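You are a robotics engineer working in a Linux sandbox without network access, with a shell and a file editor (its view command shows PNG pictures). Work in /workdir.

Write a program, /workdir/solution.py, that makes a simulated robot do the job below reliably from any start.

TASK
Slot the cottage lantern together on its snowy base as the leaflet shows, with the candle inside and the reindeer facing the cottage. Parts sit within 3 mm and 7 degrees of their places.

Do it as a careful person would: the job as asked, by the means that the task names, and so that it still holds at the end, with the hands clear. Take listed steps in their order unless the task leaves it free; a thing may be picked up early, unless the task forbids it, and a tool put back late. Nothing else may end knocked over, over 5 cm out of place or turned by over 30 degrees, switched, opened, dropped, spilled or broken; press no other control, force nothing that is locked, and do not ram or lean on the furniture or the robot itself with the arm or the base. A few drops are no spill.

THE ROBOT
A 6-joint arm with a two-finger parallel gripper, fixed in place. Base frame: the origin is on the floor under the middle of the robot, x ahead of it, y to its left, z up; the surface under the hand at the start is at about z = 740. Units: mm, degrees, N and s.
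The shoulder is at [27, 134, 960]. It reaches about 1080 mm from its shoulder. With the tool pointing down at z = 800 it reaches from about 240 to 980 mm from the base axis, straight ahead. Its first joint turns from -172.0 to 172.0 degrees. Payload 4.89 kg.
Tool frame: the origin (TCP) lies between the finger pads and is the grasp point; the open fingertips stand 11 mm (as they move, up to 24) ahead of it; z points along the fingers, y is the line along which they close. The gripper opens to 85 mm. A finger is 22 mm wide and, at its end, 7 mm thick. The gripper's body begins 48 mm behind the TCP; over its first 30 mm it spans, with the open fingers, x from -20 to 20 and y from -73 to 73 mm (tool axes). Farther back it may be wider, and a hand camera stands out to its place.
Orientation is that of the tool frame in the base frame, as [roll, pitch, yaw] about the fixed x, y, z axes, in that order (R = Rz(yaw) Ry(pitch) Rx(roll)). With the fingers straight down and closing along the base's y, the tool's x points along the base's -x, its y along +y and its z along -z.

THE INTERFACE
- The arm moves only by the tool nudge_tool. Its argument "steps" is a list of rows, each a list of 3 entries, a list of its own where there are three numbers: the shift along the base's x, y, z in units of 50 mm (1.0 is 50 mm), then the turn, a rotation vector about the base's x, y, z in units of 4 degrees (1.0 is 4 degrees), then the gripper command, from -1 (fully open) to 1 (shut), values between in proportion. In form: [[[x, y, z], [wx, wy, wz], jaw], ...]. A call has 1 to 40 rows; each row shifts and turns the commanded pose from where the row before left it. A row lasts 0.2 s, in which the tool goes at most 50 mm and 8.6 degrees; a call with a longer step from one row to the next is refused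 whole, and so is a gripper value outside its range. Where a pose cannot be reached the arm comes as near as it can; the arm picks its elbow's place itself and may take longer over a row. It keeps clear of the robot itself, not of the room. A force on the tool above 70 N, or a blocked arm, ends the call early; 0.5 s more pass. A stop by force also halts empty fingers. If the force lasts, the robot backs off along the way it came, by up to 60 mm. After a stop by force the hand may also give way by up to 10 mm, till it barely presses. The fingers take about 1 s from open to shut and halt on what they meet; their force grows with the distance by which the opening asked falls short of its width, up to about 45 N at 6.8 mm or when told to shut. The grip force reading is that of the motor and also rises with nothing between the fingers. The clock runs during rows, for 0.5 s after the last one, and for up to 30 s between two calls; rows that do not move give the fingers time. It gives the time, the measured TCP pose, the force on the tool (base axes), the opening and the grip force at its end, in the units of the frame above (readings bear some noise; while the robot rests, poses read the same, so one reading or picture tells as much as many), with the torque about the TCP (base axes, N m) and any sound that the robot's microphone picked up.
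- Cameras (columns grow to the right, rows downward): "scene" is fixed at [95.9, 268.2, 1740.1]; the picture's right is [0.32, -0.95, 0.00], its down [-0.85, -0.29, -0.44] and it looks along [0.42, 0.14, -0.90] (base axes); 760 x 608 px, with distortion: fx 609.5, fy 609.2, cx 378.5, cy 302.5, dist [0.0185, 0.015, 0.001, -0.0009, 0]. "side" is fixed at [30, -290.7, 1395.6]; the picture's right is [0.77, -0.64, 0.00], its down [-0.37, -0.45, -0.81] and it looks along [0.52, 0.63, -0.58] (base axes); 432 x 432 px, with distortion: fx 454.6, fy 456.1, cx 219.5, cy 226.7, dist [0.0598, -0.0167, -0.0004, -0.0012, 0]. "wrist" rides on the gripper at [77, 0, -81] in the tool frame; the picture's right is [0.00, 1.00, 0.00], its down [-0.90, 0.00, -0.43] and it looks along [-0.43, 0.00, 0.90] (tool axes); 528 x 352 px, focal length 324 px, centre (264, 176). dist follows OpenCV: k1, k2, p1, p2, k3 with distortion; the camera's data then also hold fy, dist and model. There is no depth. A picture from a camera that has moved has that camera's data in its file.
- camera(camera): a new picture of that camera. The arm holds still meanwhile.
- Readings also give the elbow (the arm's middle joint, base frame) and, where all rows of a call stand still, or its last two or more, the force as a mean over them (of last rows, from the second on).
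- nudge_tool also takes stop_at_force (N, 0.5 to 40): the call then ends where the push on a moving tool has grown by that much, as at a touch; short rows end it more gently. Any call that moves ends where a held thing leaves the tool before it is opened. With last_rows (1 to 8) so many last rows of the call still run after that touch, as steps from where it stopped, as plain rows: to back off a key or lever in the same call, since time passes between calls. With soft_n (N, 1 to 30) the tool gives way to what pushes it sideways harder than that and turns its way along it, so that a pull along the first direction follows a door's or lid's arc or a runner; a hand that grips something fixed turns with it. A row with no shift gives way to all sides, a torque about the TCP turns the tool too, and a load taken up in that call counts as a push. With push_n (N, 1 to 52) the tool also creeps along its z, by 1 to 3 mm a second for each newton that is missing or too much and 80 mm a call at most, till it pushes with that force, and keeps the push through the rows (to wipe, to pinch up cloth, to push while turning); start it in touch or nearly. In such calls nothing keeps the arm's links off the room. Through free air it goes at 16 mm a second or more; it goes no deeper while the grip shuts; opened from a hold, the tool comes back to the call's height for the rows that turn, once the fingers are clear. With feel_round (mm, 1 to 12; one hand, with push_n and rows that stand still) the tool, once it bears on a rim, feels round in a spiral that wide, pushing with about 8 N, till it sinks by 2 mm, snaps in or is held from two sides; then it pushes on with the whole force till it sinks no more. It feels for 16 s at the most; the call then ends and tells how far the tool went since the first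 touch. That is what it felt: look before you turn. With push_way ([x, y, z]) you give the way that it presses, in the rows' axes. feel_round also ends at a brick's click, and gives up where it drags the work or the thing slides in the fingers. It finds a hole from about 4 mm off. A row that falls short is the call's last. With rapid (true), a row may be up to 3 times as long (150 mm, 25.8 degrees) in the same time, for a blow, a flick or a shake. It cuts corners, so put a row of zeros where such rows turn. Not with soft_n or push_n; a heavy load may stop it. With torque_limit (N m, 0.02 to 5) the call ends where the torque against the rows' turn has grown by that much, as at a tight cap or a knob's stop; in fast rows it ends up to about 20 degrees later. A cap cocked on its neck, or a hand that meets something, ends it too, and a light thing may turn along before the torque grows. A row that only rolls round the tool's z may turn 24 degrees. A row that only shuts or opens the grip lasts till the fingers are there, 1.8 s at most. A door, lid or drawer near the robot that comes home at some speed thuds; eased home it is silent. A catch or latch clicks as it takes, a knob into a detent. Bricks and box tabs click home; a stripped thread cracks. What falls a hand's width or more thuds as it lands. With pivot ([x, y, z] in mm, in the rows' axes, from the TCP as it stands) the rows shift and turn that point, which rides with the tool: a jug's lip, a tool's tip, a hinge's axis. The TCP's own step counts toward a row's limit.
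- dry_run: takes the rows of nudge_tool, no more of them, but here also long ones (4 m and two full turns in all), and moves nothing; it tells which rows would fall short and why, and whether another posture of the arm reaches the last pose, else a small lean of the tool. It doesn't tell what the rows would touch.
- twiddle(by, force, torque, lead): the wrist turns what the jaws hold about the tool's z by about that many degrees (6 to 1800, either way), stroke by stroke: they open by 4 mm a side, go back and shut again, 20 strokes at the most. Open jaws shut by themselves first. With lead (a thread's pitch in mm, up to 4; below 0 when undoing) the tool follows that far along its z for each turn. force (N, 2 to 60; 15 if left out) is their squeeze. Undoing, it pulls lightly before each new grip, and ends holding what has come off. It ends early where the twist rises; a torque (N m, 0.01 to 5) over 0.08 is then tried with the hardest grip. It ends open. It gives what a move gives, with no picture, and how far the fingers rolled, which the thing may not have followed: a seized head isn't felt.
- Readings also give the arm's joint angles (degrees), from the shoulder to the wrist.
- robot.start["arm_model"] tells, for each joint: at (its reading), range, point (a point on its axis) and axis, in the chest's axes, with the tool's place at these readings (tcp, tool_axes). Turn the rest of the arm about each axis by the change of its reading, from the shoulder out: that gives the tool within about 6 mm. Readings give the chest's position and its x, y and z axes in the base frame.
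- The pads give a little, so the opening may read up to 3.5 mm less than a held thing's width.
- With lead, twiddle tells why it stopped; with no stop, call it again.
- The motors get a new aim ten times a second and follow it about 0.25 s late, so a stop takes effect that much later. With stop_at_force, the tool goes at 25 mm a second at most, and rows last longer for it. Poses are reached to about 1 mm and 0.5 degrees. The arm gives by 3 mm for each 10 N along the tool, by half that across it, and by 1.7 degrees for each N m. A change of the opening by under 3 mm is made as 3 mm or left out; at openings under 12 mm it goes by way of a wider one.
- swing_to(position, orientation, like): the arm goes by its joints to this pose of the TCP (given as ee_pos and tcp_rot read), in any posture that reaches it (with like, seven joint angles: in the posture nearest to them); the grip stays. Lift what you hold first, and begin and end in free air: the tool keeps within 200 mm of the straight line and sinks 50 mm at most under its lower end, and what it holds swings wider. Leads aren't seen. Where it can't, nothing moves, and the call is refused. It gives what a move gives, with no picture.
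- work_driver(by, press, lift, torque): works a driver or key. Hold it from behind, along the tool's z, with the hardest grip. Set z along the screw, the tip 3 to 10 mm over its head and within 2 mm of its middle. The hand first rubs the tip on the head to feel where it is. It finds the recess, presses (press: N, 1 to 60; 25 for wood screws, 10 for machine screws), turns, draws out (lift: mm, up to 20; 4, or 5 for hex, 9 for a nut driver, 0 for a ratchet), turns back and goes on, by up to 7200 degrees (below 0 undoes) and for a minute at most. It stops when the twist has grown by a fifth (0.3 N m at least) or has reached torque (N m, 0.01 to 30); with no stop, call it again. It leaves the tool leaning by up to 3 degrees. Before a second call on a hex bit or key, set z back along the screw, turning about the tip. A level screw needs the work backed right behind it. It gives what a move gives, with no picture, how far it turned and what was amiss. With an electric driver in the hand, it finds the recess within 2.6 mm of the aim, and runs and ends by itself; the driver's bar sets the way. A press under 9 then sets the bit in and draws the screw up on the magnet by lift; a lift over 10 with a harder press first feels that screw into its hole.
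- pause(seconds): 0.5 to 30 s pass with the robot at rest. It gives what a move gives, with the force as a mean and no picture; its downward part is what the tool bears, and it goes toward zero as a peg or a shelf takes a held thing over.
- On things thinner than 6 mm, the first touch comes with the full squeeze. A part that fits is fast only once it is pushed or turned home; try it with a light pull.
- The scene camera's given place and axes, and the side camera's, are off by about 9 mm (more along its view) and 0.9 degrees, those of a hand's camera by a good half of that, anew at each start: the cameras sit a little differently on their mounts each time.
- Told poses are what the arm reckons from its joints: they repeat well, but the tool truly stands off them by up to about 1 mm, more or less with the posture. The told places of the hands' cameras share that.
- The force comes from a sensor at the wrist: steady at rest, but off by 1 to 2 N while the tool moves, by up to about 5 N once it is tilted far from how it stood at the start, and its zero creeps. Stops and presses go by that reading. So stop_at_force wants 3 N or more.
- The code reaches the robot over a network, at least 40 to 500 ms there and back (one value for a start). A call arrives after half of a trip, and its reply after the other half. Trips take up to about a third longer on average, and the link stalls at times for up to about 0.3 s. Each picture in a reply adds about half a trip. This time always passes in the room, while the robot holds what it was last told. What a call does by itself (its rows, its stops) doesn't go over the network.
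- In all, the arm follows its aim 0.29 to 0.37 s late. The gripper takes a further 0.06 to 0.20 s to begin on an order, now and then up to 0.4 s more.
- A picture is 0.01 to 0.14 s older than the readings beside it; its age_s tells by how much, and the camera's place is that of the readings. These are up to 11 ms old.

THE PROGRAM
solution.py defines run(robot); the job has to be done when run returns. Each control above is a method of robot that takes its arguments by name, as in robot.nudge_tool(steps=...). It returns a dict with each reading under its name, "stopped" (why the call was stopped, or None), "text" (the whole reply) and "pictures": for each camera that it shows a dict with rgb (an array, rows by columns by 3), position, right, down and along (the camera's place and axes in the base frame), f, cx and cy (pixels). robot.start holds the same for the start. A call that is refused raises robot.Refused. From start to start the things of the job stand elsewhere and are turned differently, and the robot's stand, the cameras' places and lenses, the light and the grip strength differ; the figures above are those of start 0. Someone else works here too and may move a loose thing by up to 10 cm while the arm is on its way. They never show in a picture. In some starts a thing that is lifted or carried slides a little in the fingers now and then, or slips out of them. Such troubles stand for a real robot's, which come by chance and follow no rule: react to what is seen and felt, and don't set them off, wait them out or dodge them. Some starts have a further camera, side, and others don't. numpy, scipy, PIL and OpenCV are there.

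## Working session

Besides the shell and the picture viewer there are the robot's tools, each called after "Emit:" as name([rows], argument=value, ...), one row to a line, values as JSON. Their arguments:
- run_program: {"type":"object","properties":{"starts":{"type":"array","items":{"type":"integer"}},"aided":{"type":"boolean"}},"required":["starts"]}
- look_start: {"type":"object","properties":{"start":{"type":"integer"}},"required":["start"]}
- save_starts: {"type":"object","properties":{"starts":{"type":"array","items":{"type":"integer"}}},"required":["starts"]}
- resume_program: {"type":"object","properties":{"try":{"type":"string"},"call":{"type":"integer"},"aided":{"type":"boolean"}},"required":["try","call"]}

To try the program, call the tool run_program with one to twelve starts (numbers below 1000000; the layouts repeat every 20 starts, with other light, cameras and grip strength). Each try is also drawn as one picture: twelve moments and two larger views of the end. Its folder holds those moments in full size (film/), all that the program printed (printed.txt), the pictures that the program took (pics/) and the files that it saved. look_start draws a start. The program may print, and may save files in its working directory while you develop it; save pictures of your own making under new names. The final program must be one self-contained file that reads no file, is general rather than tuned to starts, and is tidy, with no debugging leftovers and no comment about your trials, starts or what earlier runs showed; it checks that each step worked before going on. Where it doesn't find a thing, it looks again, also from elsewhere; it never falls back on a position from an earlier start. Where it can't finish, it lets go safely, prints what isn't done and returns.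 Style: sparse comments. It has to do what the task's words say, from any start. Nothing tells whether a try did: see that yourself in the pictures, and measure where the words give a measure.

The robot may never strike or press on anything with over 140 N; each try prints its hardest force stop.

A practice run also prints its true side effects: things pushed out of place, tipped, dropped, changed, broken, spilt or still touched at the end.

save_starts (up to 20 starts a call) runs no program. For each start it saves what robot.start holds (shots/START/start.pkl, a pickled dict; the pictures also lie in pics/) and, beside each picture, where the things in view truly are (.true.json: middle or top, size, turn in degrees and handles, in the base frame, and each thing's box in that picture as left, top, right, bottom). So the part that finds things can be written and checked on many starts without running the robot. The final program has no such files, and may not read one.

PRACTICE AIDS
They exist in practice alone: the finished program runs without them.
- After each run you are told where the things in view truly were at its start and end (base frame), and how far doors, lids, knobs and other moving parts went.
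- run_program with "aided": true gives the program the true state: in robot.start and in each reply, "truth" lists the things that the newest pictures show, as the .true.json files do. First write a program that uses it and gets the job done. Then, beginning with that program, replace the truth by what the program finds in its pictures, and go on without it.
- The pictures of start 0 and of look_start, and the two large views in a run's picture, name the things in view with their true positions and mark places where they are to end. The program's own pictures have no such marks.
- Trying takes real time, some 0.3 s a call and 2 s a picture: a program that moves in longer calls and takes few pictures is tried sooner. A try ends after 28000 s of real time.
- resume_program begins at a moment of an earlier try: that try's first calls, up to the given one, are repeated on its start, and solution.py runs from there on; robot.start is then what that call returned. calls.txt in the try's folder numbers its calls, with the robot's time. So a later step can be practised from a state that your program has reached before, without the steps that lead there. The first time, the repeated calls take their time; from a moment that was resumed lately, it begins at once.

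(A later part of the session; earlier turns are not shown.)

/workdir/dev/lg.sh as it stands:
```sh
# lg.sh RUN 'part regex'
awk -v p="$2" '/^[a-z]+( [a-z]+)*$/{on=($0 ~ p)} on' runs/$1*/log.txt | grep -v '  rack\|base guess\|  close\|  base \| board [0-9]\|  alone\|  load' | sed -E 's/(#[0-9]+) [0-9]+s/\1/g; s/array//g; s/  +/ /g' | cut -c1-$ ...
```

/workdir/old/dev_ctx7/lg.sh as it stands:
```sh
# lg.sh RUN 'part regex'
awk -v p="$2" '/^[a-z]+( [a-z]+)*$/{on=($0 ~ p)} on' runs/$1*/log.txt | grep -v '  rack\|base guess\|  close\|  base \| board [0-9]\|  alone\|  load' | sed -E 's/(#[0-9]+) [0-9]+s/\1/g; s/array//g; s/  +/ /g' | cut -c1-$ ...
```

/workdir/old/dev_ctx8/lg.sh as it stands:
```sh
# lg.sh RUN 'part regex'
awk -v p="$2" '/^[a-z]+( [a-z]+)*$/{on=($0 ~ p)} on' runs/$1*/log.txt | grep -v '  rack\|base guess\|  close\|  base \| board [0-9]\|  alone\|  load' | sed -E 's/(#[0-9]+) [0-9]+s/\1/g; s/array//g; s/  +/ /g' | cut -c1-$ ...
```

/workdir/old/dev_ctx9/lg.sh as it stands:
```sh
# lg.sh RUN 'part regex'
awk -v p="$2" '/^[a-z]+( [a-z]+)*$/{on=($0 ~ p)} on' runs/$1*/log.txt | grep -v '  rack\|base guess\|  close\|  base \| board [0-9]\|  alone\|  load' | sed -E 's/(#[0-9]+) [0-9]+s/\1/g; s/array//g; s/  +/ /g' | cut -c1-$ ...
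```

```bash
cd /workdir; bash dev/lg.sh 043_start74 'right wall' 140 | head -40; bash dev/lg.sh 043_start110 'pointed' 140 | head; bash dev/lg.sh 043_start103 'left fence' 140 | head -14
```

```text
right wall
#42 sight 0.85 382 [-0.1 0.6 0.1 0. 0. 0.2]
 near [ 0.2 -0.4 0.1 -0.3 -0.1 -0.1] tilt 15 grip 4 False [ 3.2 0. 47. ]
 grip 4.0 force [-0.1 0.3 0.5] err [0.1 0.3 0.3 0. 0.1 0.3]
 out [-0. -0.2 0. -0.3 -0. -0.1] [ 0. 0. 16.] [-0.1 0.3 0.5]
#44 rest 1 True (([667.4, 533.7, 743.1, 0. , 0.1, -93.1]), 15)
 seat (0, 0) [ 0.4 -0.2 19.9 0.2 0.1 0.2] -> [ 0.8 -0.1 11.6 0.2 0.1 0.2] F [0.1 0.2 1.5] True
 seat (0, 4) [ 0.2 4. 28.4 0.2 0.1 0.2] -> [-0. 4. 11.6 0.2 0. 0.2] F [-0.4 0.1 1.1] True
 seat (0, 0) [ 0.3 -0.5 28.4 0.2 0. 0.2] -> [ 0.2 -0.4 11.7 0.2 0. 0.2] F [-0.3 0.2 1.2] True
 seat (0, 0.8) [ 0.4 0.6 28.1 0.2 0.1 0.2] -> [ 0.3 0.5 11.7 0.2 0. 0.2] F [0.1 0. 1.3] True
 seat (0, -0.8) [ 0.2 -0.5 28.1 0.2 0.1 0.2] -> [-0.2 -1.2 11.6 0.2 0.1 0.2] F [ 0.1 -0.1 1.2] True
 seat (1.5, 0) [ 1.2 -0.5 28.8 0.2 0.1 0.2] -> [ 1.1 -0.6 11.5 0.2 0.1 0.1] F [ 0.1 -0.2 1.6] True
 seat (-1.5, 0) [-2.2 -0.1 28.7 0.2 0.1 0.2] -> [-2. 0. 11.7 0.2 0.1 0.2] F [0. 0.1 1.9] True
 seat (0, 1.6) [-0.2 1.3 28.6 0.2 0.1 0.2] -> [-0.2 1.4 11.6 0.2 0.1 0.1] F [-0.3 0.3 1.5] True
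 seat (0, -1.6) [-0.5 -1.7 28.1 0.2 0.1 0.2] -> [ 0.7 -1.6 11.6 0.2 0.1 0.1] F [0. 0. 1.2] True
 seat (1.5, 0.8) [ 1. 0.9 28.3 0.2 0.1 0.2] -> [ 1.4 0.7 11.7 0.2 0. 0.2] F [0. 0.2 1.1] True
 seat (-1.5, -0.8) [-1.7 -1.2 27.7 0.2 0.1 0.2] -> [-1.9 -0.8 11.4 0.2 0.1 0.1] F [0.2 0.5 1.3] True
 seat (3, 0) [ 2.2 0.1 28.1 0.2 0.1 0.2] -> [ 3.8 0.2 11.5 0.2 0. 0.2] F [0.2 0.9 1.6] True
 seat (-3, 0) [-2.9 0.1 27.5 0.2 0.1 0.2] -> [-2.7 0.3 11.5 0.1 0.3 0.3] F [-0.3 0.2 1.1] True
 rest 4 True (([667.5, 533.9, 743.2, 0. , 0. , -93. ]), 15)
 seat (0, 0) [ 0.2 -0.4 20.2 0. -0.3 -0.2] -> [ 0.3 0.9 -0.3 0. 0.1 -0.2] F [-0.3 0.6 1.4] True
#49 sight 0.93 365 [ 0.6 0.5 -0.4 0. -0.1 -0.1]
 near [-0.6 0.9 -0.7 0.3 0.1 0.1] tilt 0 grip 4 False [ 0. 0. 54.4]
 grip 4.0 force [-0.3 0.2 0.7] err [-0.9 -0.3 -0.3 0. 0.2 0.3]
 out [-0. 0.3 0. 0.3 -0. 0. ] [ 0. 0. 16.] [-0.3 0.2 0.7]
 seat (0, 0) [ 0.5 -0.4 69. -0.4 0.2 -0.4] -> [ 0. -0.8 -0. -0.4 0.2 -0.5] F [0.1 0.4 0.9] True
 sight 0.77 325 [-0.7 0. 0.4 0.4 -0.1 -0.4]

pointed fir half
#79 sight 0.79 257 [ 0.4 -1. 0.2 -0.9 0.2 0.7]
 near [ 0.2 1. -0.2 0.9 -0.3 -0.6] tilt 1 grip 4 False [18. 0. 66.4]
 grip 4.0 force [0.7 0.1 0.6] err [-0.6 -0.3 0.2 0.1 0.2 0.2]
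 out [ 0. 0. 0. 0. -0. -0.] [ 0. 0. 16.] [0.7 0.1 0.6]
 seat (0, 0) [-0.2 -0.1 85.9 0.2 0. -0.3] -> [-0.1 -0.3 44.5 0.2 0.6 0. ] F [ 0.5 -0.1 0.8] True
 seat (0, 0.8) [ -0.5 1.1 127.2 0.2 0.1 0. ] -> [-1.1 -0.7 50.6 0.2 0.1 0. ] F [ 0.6 -0.3 0.9] True
 seat (0, -0.8) [ 0.4 -1.5 133.6 -0.3 0. 0. ] -> [-0.5 -1.1 53.8 -0.3 0.1 0. ] F [ 0.2 -0.2 0.9] True
 seat (1.5, 0) [ 1.8 -0.2 136.3 -0.3 0. 0. ] -> [ 1.4 -0.6 52.1 -0.3 0.1 0. ] F [0.5 0.1 1. ] True
 seat (-1.5, 0) [ -1.1 -0.5 135.1 -0.3 0. 0. ] -> [-0.7 -0.8 9.2 -0.2 -0.2 0. ] F [-0.3 0.8 0.4] True
left fence
#78 sight 0.88 285 [ 0. -0.9 0. -0.4 0.1 0.1]
 near [-0.1 0.3 -0.4 -0.7 0.1 0. ] tilt 15 grip 47 False [ 0. 2.5 30.3]
 grip 46.7 force [-1. -1.5 1.5] err [-0.1 -0.4 -0.8 0.1 -0.1 0. ]
 out [ 0.7 0. 0.1 0. -1. -0. ] [ 0. -0.1 16. ] [-1. -1.5 1.5]
 seat (0, 0) [-0.1 -0.4 20.5 -0.3 0. 0.2] -> [-0. -0.4 10.6 -0.3 0. 0.2] F [-1. 0.9 1.8] True
 seat (0, 4) [-0.5 4. 27.4 -0.3 0. 0.2] -> [ 0.9 4.3 10.6 -0.3 0. 0.2] F [-0.8 1.3 2.2] True
 seat (0, 0) [ 0.3 -0.5 27.6 -0.3 0. 0.3] -> [-0. -0.6 10.7 -0.3 0. 0.2] F [-0.8 0.7 2. ] True
 seat (0, 0.8) [ 0.1 0.3 27.6 -0.3 0. 0.2] -> [ 0.4 0.9 9.1 -0.3 0. 0.2] F [-1.2 1.6 1. ] True
 seat (0, -0.8) [-0.1 -1.3 26.4 -0.3 0. 0.3] -> [-0.6 -1.2 10.5 -0.3 0. 0.2] F [-1. 1.2 1.5] True
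 seat (1.5, 0) [ 1.7 -0.4 27.3 -0.3 0. 0.3] -> [ 1.2 -0.5 10.5 -0.3 0. 0.2] F [-0.4 1. 2.3] True
 seat (-1.5, 0) [-2.1 -0.4 27.8 -0.3 0. 0.2] -> [-2.1 -0.4 10.6 -0.3 0. 0.2] F [-0.4 1.3 1.8] True
 seat (0, 1.6) [ 0.1 1.7 27.5 -0.3 0. 0.3] -> [ 0.4 1.5 -0.3 -0.3 0. 0.2] F [-0.1 2.1 1.4] True
 sight 0.92 272 [-0.1 0.1 0.1 0.2 -0.2 0.5]
```

```bash
cd /workdir; cat dev/build.sh; bash dev/build.sh final; wc solution.py; grep -n "say(\|#D\|pickle\|truth\|open(" solution.py; python3 -m py_compile solution.py && echo ok; awk 'length>120' solution.py | wc -l; python3 -m pyflakes solution.py 2>&1 | head
```

```text
cd /workdir/dev
cat core.py shapes.py vision.py finding.py parts.py scene.py job.py > ../solution.py
if [ "$1" = final ]; then grep -v '#D$' ../solution.py > /tmp/s.py; mv /tmp/s.py ../solution.py; else cat dbg.py $1 >> ../solution.py; fi
python3 -m py_compile ../solution.py && wc -l ../solution.py
1723 ../solution.py
 1723 11279 85026 solution.py
224:    def open(self, opening):
229:        self.open(opening)
1275:                self.arm.open(85)
1448:        arm.open(grip.opening)
1631:        arm.open(0)
ok
34
python3.13: No module named pyflakes
```

```bash
cd /workdir; sed -n 1,420p solution.py
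```

```text
import contextlib
import copy
import functools
import itertools

import numpy as np
import cv2
from scipy import ndimage, optimize
from scipy.spatial.transform import Rotation

EX, EY, EZ = np.eye(3)
DOWN = np.diag([-1.0, 1.0, -1.0])


# ---------------------------------------------------------------- geometry

def unit(v):
    v = np.asarray(v, float)
    return v / np.linalg.norm(v, axis=-1, keepdims=True)


def rot(w):
    """Rotation matrix of a rotation vector in degrees."""
    return cv2.Rodrigues(np.radians(np.asarray(w, float)))[0]


def rotvec(R):
    return np.degrees(Rotation.from_matrix(R[:3, :3]).as_rotvec())


def pose(p=(0, 0, 0), R=np.eye(3)):
    T = np.eye(4)
    T[:3, :3], T[:3, 3] = R, p
    return T


def inv(T):
    return pose(-T[:3, :3].T @ T[:3, 3], T[:3, :3].T)


def apply(T, P):
    return np.asarray(P, float) @ T[:3, :3].T + T[:3, 3]


def shifted(T, d):
    return pose(T[:3, 3] + d, T[:3, :3])


def twist(x):
    return pose(x[:3], rot(x[3:6]))


def offset_of(T):
    return np.r_[T[:3, 3], rotvec(T)]


def heading(a):
    return np.array([np.cos(np.radians(a)), np.sin(np.radians(a)), 0.0])


def bearing(p):
    return np.degrees(np.arctan2(p[1], p[0]))


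def yaw_of(T):
    return bearing(T[:3, 0])


def tilt_of(T):
    return np.degrees(np.arccos(min(abs(T[2, 2]), 1)))


def wrap(a):
    return (a + 180.0) % 360.0 - 180.0


def swing_of(z, start=-EZ):
    """Shortest rotation vector from start to the direction z."""
    axis = np.cross(start, z)
    s = np.linalg.norm(axis)
    return axis / max(s, 1e-9) * np.degrees(np.arctan2(s, start @ z))


# ---------------------------------------------------------------- the arm

class Kinematics:
    def __init__(self, start):
        m = start["arm_model"]
        self.joints = [i for i, a in enumerate(m["axis"]) if np.linalg.norm(a) > 0.5]
        chest = pose(start["chest position"], np.array(start["chest axes"], float).T)
        self.zero = np.array(m["at"], float)[self.joints]
        self.range = np.array(m["range"], float)[self.joints]
        self.points = apply(chest, np.array(m["point"], float)[self.joints])
        self.axes = unit(np.array(m["axis"], float)[self.joints]) @ chest[:3, :3].T
        self.tool = chest @ pose(m["tcp"], np.array(m["tool_axes"], float).T)

    def forward(self, q):
        T, points, axes = np.eye(4), [], []
        for p, a, d in zip(self.points, self.axes, q - self.zero):
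            points.append(apply(T, p))
            axes.append(T[:3, :3] @ a)
            R = rot(a * d)
            T = T @ pose(p - R @ p, R)
        return T @ self.tool, np.array(points), np.array(axes)

    def solve(self, goal):
        """Joint angles for a tool pose in the elbow-up posture, or None."""
        q = self.zero.copy()
        q[0] += wrap(bearing(goal[:3, 3] - self.points[0]) - bearing(self.tool[:3, 3] - self.points[0]))
        q[5] += wrap(q[0] - self.zero[0] - spin_of(goal) + spin_of(self.tool))
        for _ in range(40):
            T, points, axes = self.forward(q)
            e = np.r_[goal[:3, 3] - T[:3, 3], 4 * rotvec(goal[:3, :3] @ T[:3, :3].T)]
            if np.abs(e).max() < 0.3:
                q[5] = wrap(q[5])
                return q
            J = np.r_[np.radians(np.cross(axes, T[:3, 3] - points)).T, 4 * axes.T]
            step = np.linalg.solve(J.T @ J + 0.02 * np.eye(6), J.T @ e)
            q = q + step * min(1.0, 20.0 / np.abs(step).max())
            q[2] = max(q[2], 3.0)
        return None

    def reaches(self, goal):
        q = self.solve(goal)
        return q is not None and q[2] > 14

    def margin(self, q):
        """Degrees by which a posture stays inside the limits and off the singular ones."""
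        return min((q - self.range[:, 0]).min() - 4, (self.range[:, 1] - q).min() - 4, q[2] - 18, q[4] - 25, 155 - q[4])


def spin_of(T):
    return yaw_of(rot(-swing_of(T[:3, 2])) @ T[:3, :3] @ DOWN)


class Trouble(Exception):
    """A step didn't work."""


def nearest_on(poses, T):
    """Where the aim rests after a stop: on its path, unless the hand is far from that."""
    between = [pose(a[:3, 3] + k * (b - a)[:3, 3], b[:3, :3]) for a, b in zip(poses, poses[1:]) for k in np.arange(0, 1.1, 0.1)]
    best = min(between, key=lambda S: np.linalg.norm((S - T)[:3, 3]))
    return best if np.abs(offset_of(inv(best) @ T)).max() < 1.5 else T.copy()


class Arm:
    """least: while something is held, the opening below which it is gone."""

    def __init__(self, robot):
        self.robot = robot
        self.kin = Kinematics(robot.start)
        self.jaw, self.least = -1.0, None
        self.read(robot.start)
        self.aim = self.T.copy()

    def read(self, reply):
        R = Rotation.from_euler("xyz", reply["tcp_rot"], degrees=True).as_matrix()
        self.T = pose(reply["ee_pos"], R)
        self.q = np.array(reply["joint angles"], float)[self.kin.joints]
        self.width = float(reply["width"])
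        self.stopped = reply["stopped"]
        if self.least and (self.width < self.least or "left the tool" in (self.stopped or "")):
            self.least, self.aim = None, self.T.copy()
            raise Trouble("it slipped out of the fingers")

    def path(self, start, goals, step, turn):
        """Poses along straight legs; the hand spins the way that its last joint allows."""
        poses, q = [start], self.q
        for goal in goals:
            T = poses[-1]
            spin = wrap(spin_of(goal) - spin_of(T))
            end = self.kin.solve(goal) if abs(spin) > 3 else None
            if end is not None:
                needed = (end[0] - q[0]) - (end[5] - q[5])
                spin += 360 * round((needed - spin) / 360)
                q = end
            s0, s1 = swing_of(T[:3, 2]), swing_of(goal[:3, 2])
            shift = goal[:3, 3] - T[:3, 3]
            n = int(np.ceil(max(1, np.linalg.norm(shift) / step, (abs(spin) + np.linalg.norm(s1 - s0)) / turn)))
            poses += [pose(T[:3, 3] + k * shift, rot(s0 + k * (s1 - s0)) @ rot(EZ * (spin_of(T) + k * spin)) @ DOWN)
                      for k in np.arange(1, n + 1) / n]
        return poses

    def rows(self, poses):
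        return [[((b - a)[:3, 3] / 50).tolist(), (rotvec(b @ inv(a)) / 4).tolist(), self.jaw] for a, b in zip(poses, poses[1:])]

    def meets_itself(self, *goals):
        return "robot's body" in self.robot.dry_run(steps=self.rows(self.path(self.aim, goals, 100, 25))[:40])["text"]

    def move(self, *goals, step=40.0, turn=8.0, rest=0, **options):
        """Goes through the goals; False if something stopped the arm."""
        poses = self.path(self.aim, goals, step, turn) + [goals[-1]] * rest
        rows = self.rows(poses)
        for i in range(0, len(rows), 40):
            self.read(self.robot.nudge_tool(steps=rows[i:i + 40], **options))
            if self.stopped:
                self.aim = nearest_on(poses[i:i + 41], self.T)
                return False
        self.aim = goals[-1].copy()
        return True

    def reach(self, *goals, **options):
        """A move in free air that also takes out the drift between the aim and the hand."""
        goal = goals[-1]
        for legs in (goals, [goal], [goal]):
            if not self.move(*legs, rest=1, **options):
                return False
            shift, turn = self.T[:3, 3] - goal[:3, 3], rotvec(self.T @ inv(goal))
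            if np.abs(shift).max() < 0.8 and np.abs(turn).max() < 0.45:
                return True
            self.aim = self.T.copy()
        return np.abs(shift).max() < 2.5

    def feel_down(self, way):
        """Touches too lightly to turn a plate in the fingers, and goes on from where a chamfer has led the hand."""
        floor, went = self.T[2, 3] - way, np.array([0, 0, -way])
        while went[2] < -0.6:
            last, start = self.T, shifted(self.aim, went * [1, 1, 0])
            if self.move(start, shifted(start, (floor - last[2, 3]) * EZ), step=0.7, stop_at_force=5):
                return
            went = (self.T - last)[:3, 3]

    def open(self, opening):
        """Sets the opening for the moves to come."""
        self.jaw = float(np.clip(1 - opening / 42.5, -1, 1))

    def grip(self, opening):
        self.open(opening)
        self.read(self.robot.nudge_tool(steps=[[[0, 0, 0], [0, 0, 0], self.jaw]]))
        return self.width


# ---------------------------------------------------------------- shapes

def box(x, y, w, h):
    return [(x - w / 2, y - h / 2), (x + w / 2, y - h / 2), (x + w / 2, y + h / 2), (x - w / 2, y + h / 2)]


def arc(x, y, r, a=0, b=345, step=15):
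    return [tuple(np.array([x, y]) + r * heading(t)[:2]) for t in np.arange(a, b + 1, step)]


def divided(loop, n):
    loop = np.array(loop, float)
    return np.array([a + (b - a) * k / n for a, b in zip(loop, np.roll(loop, -1, 0)) for k in range(n)])


def mirrored(half):
    return half + [(-x, y) for x, y in half[::-1] if x != 0]


def panes(y, size):
    d = size / 2 + 1
    return [box(i * d, y + j * d, size, size) for i in (-1, 1) for j in (-1, 1)]


class Solid:
    """A prism: an outline and its holes in the frame's xy plane, drawn from z = lo to hi."""

    def __init__(self, loops, lo, hi, frame=np.eye(4), spacing=2.5, cell=0.25):
        self.lo, self.hi, self.frame, self.cell, self.spacing = lo, hi, frame, cell, spacing
        self.loops = [np.array(loop, float) for loop in loops]
        for i, loop in enumerate(self.loops):
            if (cv2.contourArea(loop.astype(np.float32), True) > 0) != (i == 0):
                self.loops[i] = loop[::-1]
        self.low, self.high = np.r_[self.loops[0].min(0), lo], np.r_[self.loops[0].max(0), hi]
        self.corner = self.low[:2] - 12
        mask = np.zeros(np.ceil((self.high[:2] + 12 - self.corner) / cell).astype(int)[::-1], np.uint8)
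        cv2.fillPoly(mask, [np.round((l - self.corner) / cell * 16).astype(np.int32) for l in self.loops], 1, shift=4)
        inside, outside = (cv2.distanceTransform(m, cv2.DIST_L2, 5) for m in (mask, 1 - mask))
        self.field = (outside - np.maximum(inside - 1, 0)) * cell

    def distance(self, Q):
        """Signed distance of points given in the solid's frame."""
        at = (Q[..., :2] - self.corner) / self.cell
        held = np.clip(at, 0, np.array(self.field.shape[::-1]) - 1)
        i = (held + 0.5).astype(int)
        flat = self.field[i[..., 1], i[..., 0]] + np.abs(at - held).max(-1) * self.cell
        return np.maximum(flat, np.maximum(self.lo - Q[..., 2], Q[..., 2] - self.hi))

    def hides(self, eye, Q):
        ray = Q - eye
        ray[np.abs(ray) < 1e-6] = 1e-6
        a, b = (self.low - eye) / ray, (self.high - eye) / ray
        t0, t1 = np.maximum(np.minimum(a, b).max(1), 0), np.minimum(np.maximum(a, b).min(1), 1)
        hit = t1 > t0
        if hit.any():
            t = t0[hit, None] + (t1 - t0)[hit, None] * np.linspace(0, 1, 40)
            hit[hit] = (self.distance(eye + t[..., None] * ray[hit, None]) < -0.3).any(1)
        return hit

    def corners(self):
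        return apply(self.frame, [(x, y, z) for x, y in self.loops[0] for z in (self.lo, self.hi)])

    def moved(self, T):
        solid = copy.copy(self)
        solid.frame = T @ self.frame
        return solid

    def edges(self):
        """Points on the edges, as rows: place, direction, both faces' normals, rounded or not."""
        out = []
        for loop in self.loops:
            loop = np.c_[loop, np.zeros(len(loop))]
            sides = np.roll(loop, -1, 0) - loop
            normals = np.cross(unit(sides), EZ)
            for i, (p, side, n) in enumerate(zip(loop, sides, normals)):
                length = np.linalg.norm(side)
                count = max(1, round(length / self.spacing)) if length > 1.4 else 0
                for k in range(count):
                    for z, up in ((self.lo, -EZ), (self.hi, EZ)):
                        out.append(np.r_[p + side * (k + 0.5) / count + z * EZ, side / length, n, up, 0])
                count = max(2, round((self.hi - self.lo) / self.spacing)) if n @ normals[i - 1] < 0.9999 else 0
                for k in range(count):
                    z = self.lo + (self.hi - self.lo) * (k + 0.5) / count
                    out.append(np.r_[p + z * EZ, EZ, n, normals[i - 1], n @ normals[i - 1] > 0.85])
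        return moved_edges(np.array(out), self.frame)


def moved_edges(e, T):
    return np.c_[apply(T, e[:, :3]), (e[:, 3:12].reshape(-1, 3, 3) @ T[:3, :3].T).reshape(-1, 9), e[:, 12]]


def unhidden(eye, P, things):
    """Which of the points none of the things hides from the eye."""
    ok = np.ones(len(P), bool)
    for shape, T in things:
        for solid in shape.solids:
            if ok.any():
                back = inv(T @ solid.frame)
                ok[ok] = ~solid.hides(apply(back, eye), apply(back, P[ok]))
    return ok


class Shape:
    def __init__(self, *solids, plain=(), edges=None):
        """Plain solids take up room, but their edges are not looked for."""
        self.solids, self.bulk = solids, solids + tuple(plain)
        self.edges = np.vstack([s.edges() for s in solids]) if edges is None else edges
        self.points = np.vstack([s.edges() for s in self.bulk])[:, :3]
        self.middle = (self.points.min(0) + self.points.max(0)) / 2
        self.radius = np.linalg.norm(self.points - self.middle, axis=1).max()

    def shown(self, eye):
        """The edge points that can be seen from this place in the shape's frame."""
        e = self.edges
        ray = unit(eye - e[:, :3])
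        a, b = (ray * e[:, 6:9]).sum(1) > 0, (ray * e[:, 9:12]).sum(1) > 0
        e = e[np.where(e[:, 12] > 0, a != b, a | b) & (np.abs((ray * e[:, 3:6]).sum(1)) < 0.985)]
        return e[unhidden(eye, e[:, :3], [(self, np.eye(4))])]

    def moved(self, T):
        shape = copy.copy(self)
        shape.solids, shape.bulk = ([s.moved(T) for s in solids] for solids in (self.solids, self.bulk))
        shape.edges, shape.points, shape.middle = moved_edges(self.edges, T), apply(T, self.points), apply(T, self.middle)
        return shape

    def distance(self, T, P):
        return np.min([s.distance(apply(inv(T @ s.frame), P)) for s in self.bulk], axis=0)


def turned(profile, step):
    """The edges of a round body with this (radius, z) profile; they show only on its outline."""
    P = np.array([(r, 0, z) for r, z in profile], float)
    sides = np.diff(P, axis=0)
    normals, out = np.cross(EY, unit(sides)), []
    for i, (p, side, n) in enumerate(zip(P, sides, normals)):
        if i and p[0] > 10:
            out.append(np.r_[p, EY, n, normals[i - 1]])
        count = round(abs(side[2]) / 1.5 - 0.3)
        for k in range(count):
            out.append(np.r_[p + side * (k + 0.5) / count, unit(side), rot(EZ * step / 2) @ n, rot(-EZ * step / 2) @ n])
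    out = np.reshape(out, (-1, 4, 3))
    return np.array([np.r_[(e @ rot(EZ * a).T).ravel(), 1] for a in np.arange(0, 360, step) for e in out])


# Plates: x along the plate, z up from the shoulder that stands on the base.
UPRIGHT = pose(R=rot(EX * 90))
TAB = 11.0
PITCH = 40.0
RIDGE = 93.6


def plate(loops, tab=0):
    parts = [Solid(loops, -2, 2, UPRIGHT, spacing=1.8)]
    if tab:
        half = [(tab / 2 - 1.2, -TAB), (tab / 2, 1.2 - TAB), (tab / 2, 0)]
        parts.append(Solid([mirrored(half)], -2, 2, UPRIGHT))
    return Shape(*parts)


GABLE = mirrored([(50, 0), (50, 51.6), (41.8, 58.5), (40.3, 56), (40.3, 30), (35.7, 30), (35.7, 56),
                  (34.2, 58.8), (34.2, 64.9), (24.5, 73), (28.2, 77.5), (28.1, 79.2), (19.2, 86.6),
                  (17.5, 86.5), (13.8, 82), (0, RIDGE)])
GABLE_TABS = [(23.6, 0, 82.9), (-23.6, 0, 82.9)]
STAR = [tuple(np.array([0, 66]) + (7.5, 3.5)[k % 2] * heading(90 + 36 * k)[:2]) for k in range(10)]
BOUGHS = [(28, 0), (28, 6), (16, 30), (23, 30), (11, 55), (17, 55)]
PICKETS = [(x + dx, y) for x in (20, 10, 0, -10, -20)
           for dx, y in ((3.5, 20), (3.5, 24), (0, 29.3), (-3.5, 24), (-3.5, 20))][1:-1]
DEER = [(-20, 0), (20, 0), (20, 4.2), (17.2, 4.2), (15.6, 23.9), (17, 27.5), (16.4, 30.9), (21.4, 35.2),
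        (20.2, 37.6), (14.2, 33.5), (8.4, 35.1), (-7.4, 35.2), (-11.6, 48.9), (-8.4, 55.9), (-1.3, 62.3),
        (-2.6, 64.2), (-5.4, 63.1), (-6.7, 66.6), (-8.9, 66.2), (-8.3, 60.4), (-10.7, 58.3), (-15.2, 63.2),
        (-17, 61.8), (-12.5, 55), (-14.6, 50.2), (-24, 46.8), (-26.1, 44.5), (-26.1, 42.1), (-24.1, 40),
        (-17.8, 40.4), (-14.6, 29), (-14.3, 23.1), (-15.2, 4.2), (-20, 4.2)]

DOOR_GABLE = plate([GABLE, [(-12, 5), (12, 5)] + arc(0, 35, 12, 0, 180), STAR], 40)
WINDOW_GABLE = plate([GABLE, arc(0, 68, 6, 0, 340, 20)] + panes(36, 11), 40)
WALL = plate([mirrored([(29.7, 30), (29.7, 2.5), (28.2, 0)][::-1]
                       + [(34.3, 30), (34.3, 2.5), (35.8, 0), (42, 0), (42, 58.6)])] + panes(31.5, 10))
TABBED_FIR = plate([mirrored(BOUGHS + [(7.6, 76), (3.8, 76), (2.3, 73.5), (2.3, 42)])], 24)
POINTED_FIR = plate([mirrored([(2.3, 42), (2.3, 2.5), (3.8, 0)] + BOUGHS + [(0, 92)])])
REINDEER = plate([DEER, [(-10.4, 4.2), (12.7, 4.2), (11, 21), (-9.7, 21.2)]], 24)
FENCE = plate([[(-23.5, 0), (23.5, 0)] + PICKETS] + [box(x, 11.2, 3, 10) for x in (-15, -5, 5, 15)], 24)

# Roofs: origin in the middle of the top face, x toward the scalloped eave.
SHEET = [[(-40, 48), (-40, -48)] + [p for y in range(-42, 43, 12) for p in arc(34, y, 6, -90, 60, 30)] + [(34, 48)],
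         box(-16, 32, 15, 5), box(-16, -32, 15, 5)]
CHIMNEY_ROOF = Shape(Solid(SHEET, -4, 0), Solid([[(11, 0), (-15, 31), (-28.8, 19.4), (-12.5, 0)]], -9, 9, UPRIGHT))
DORMER_ROOF = Shape(Solid(SHEET, -4, 0), Solid([[(17, 0), (1, 19), (-21, 0)]], -12, 12, UPRIGHT))
```

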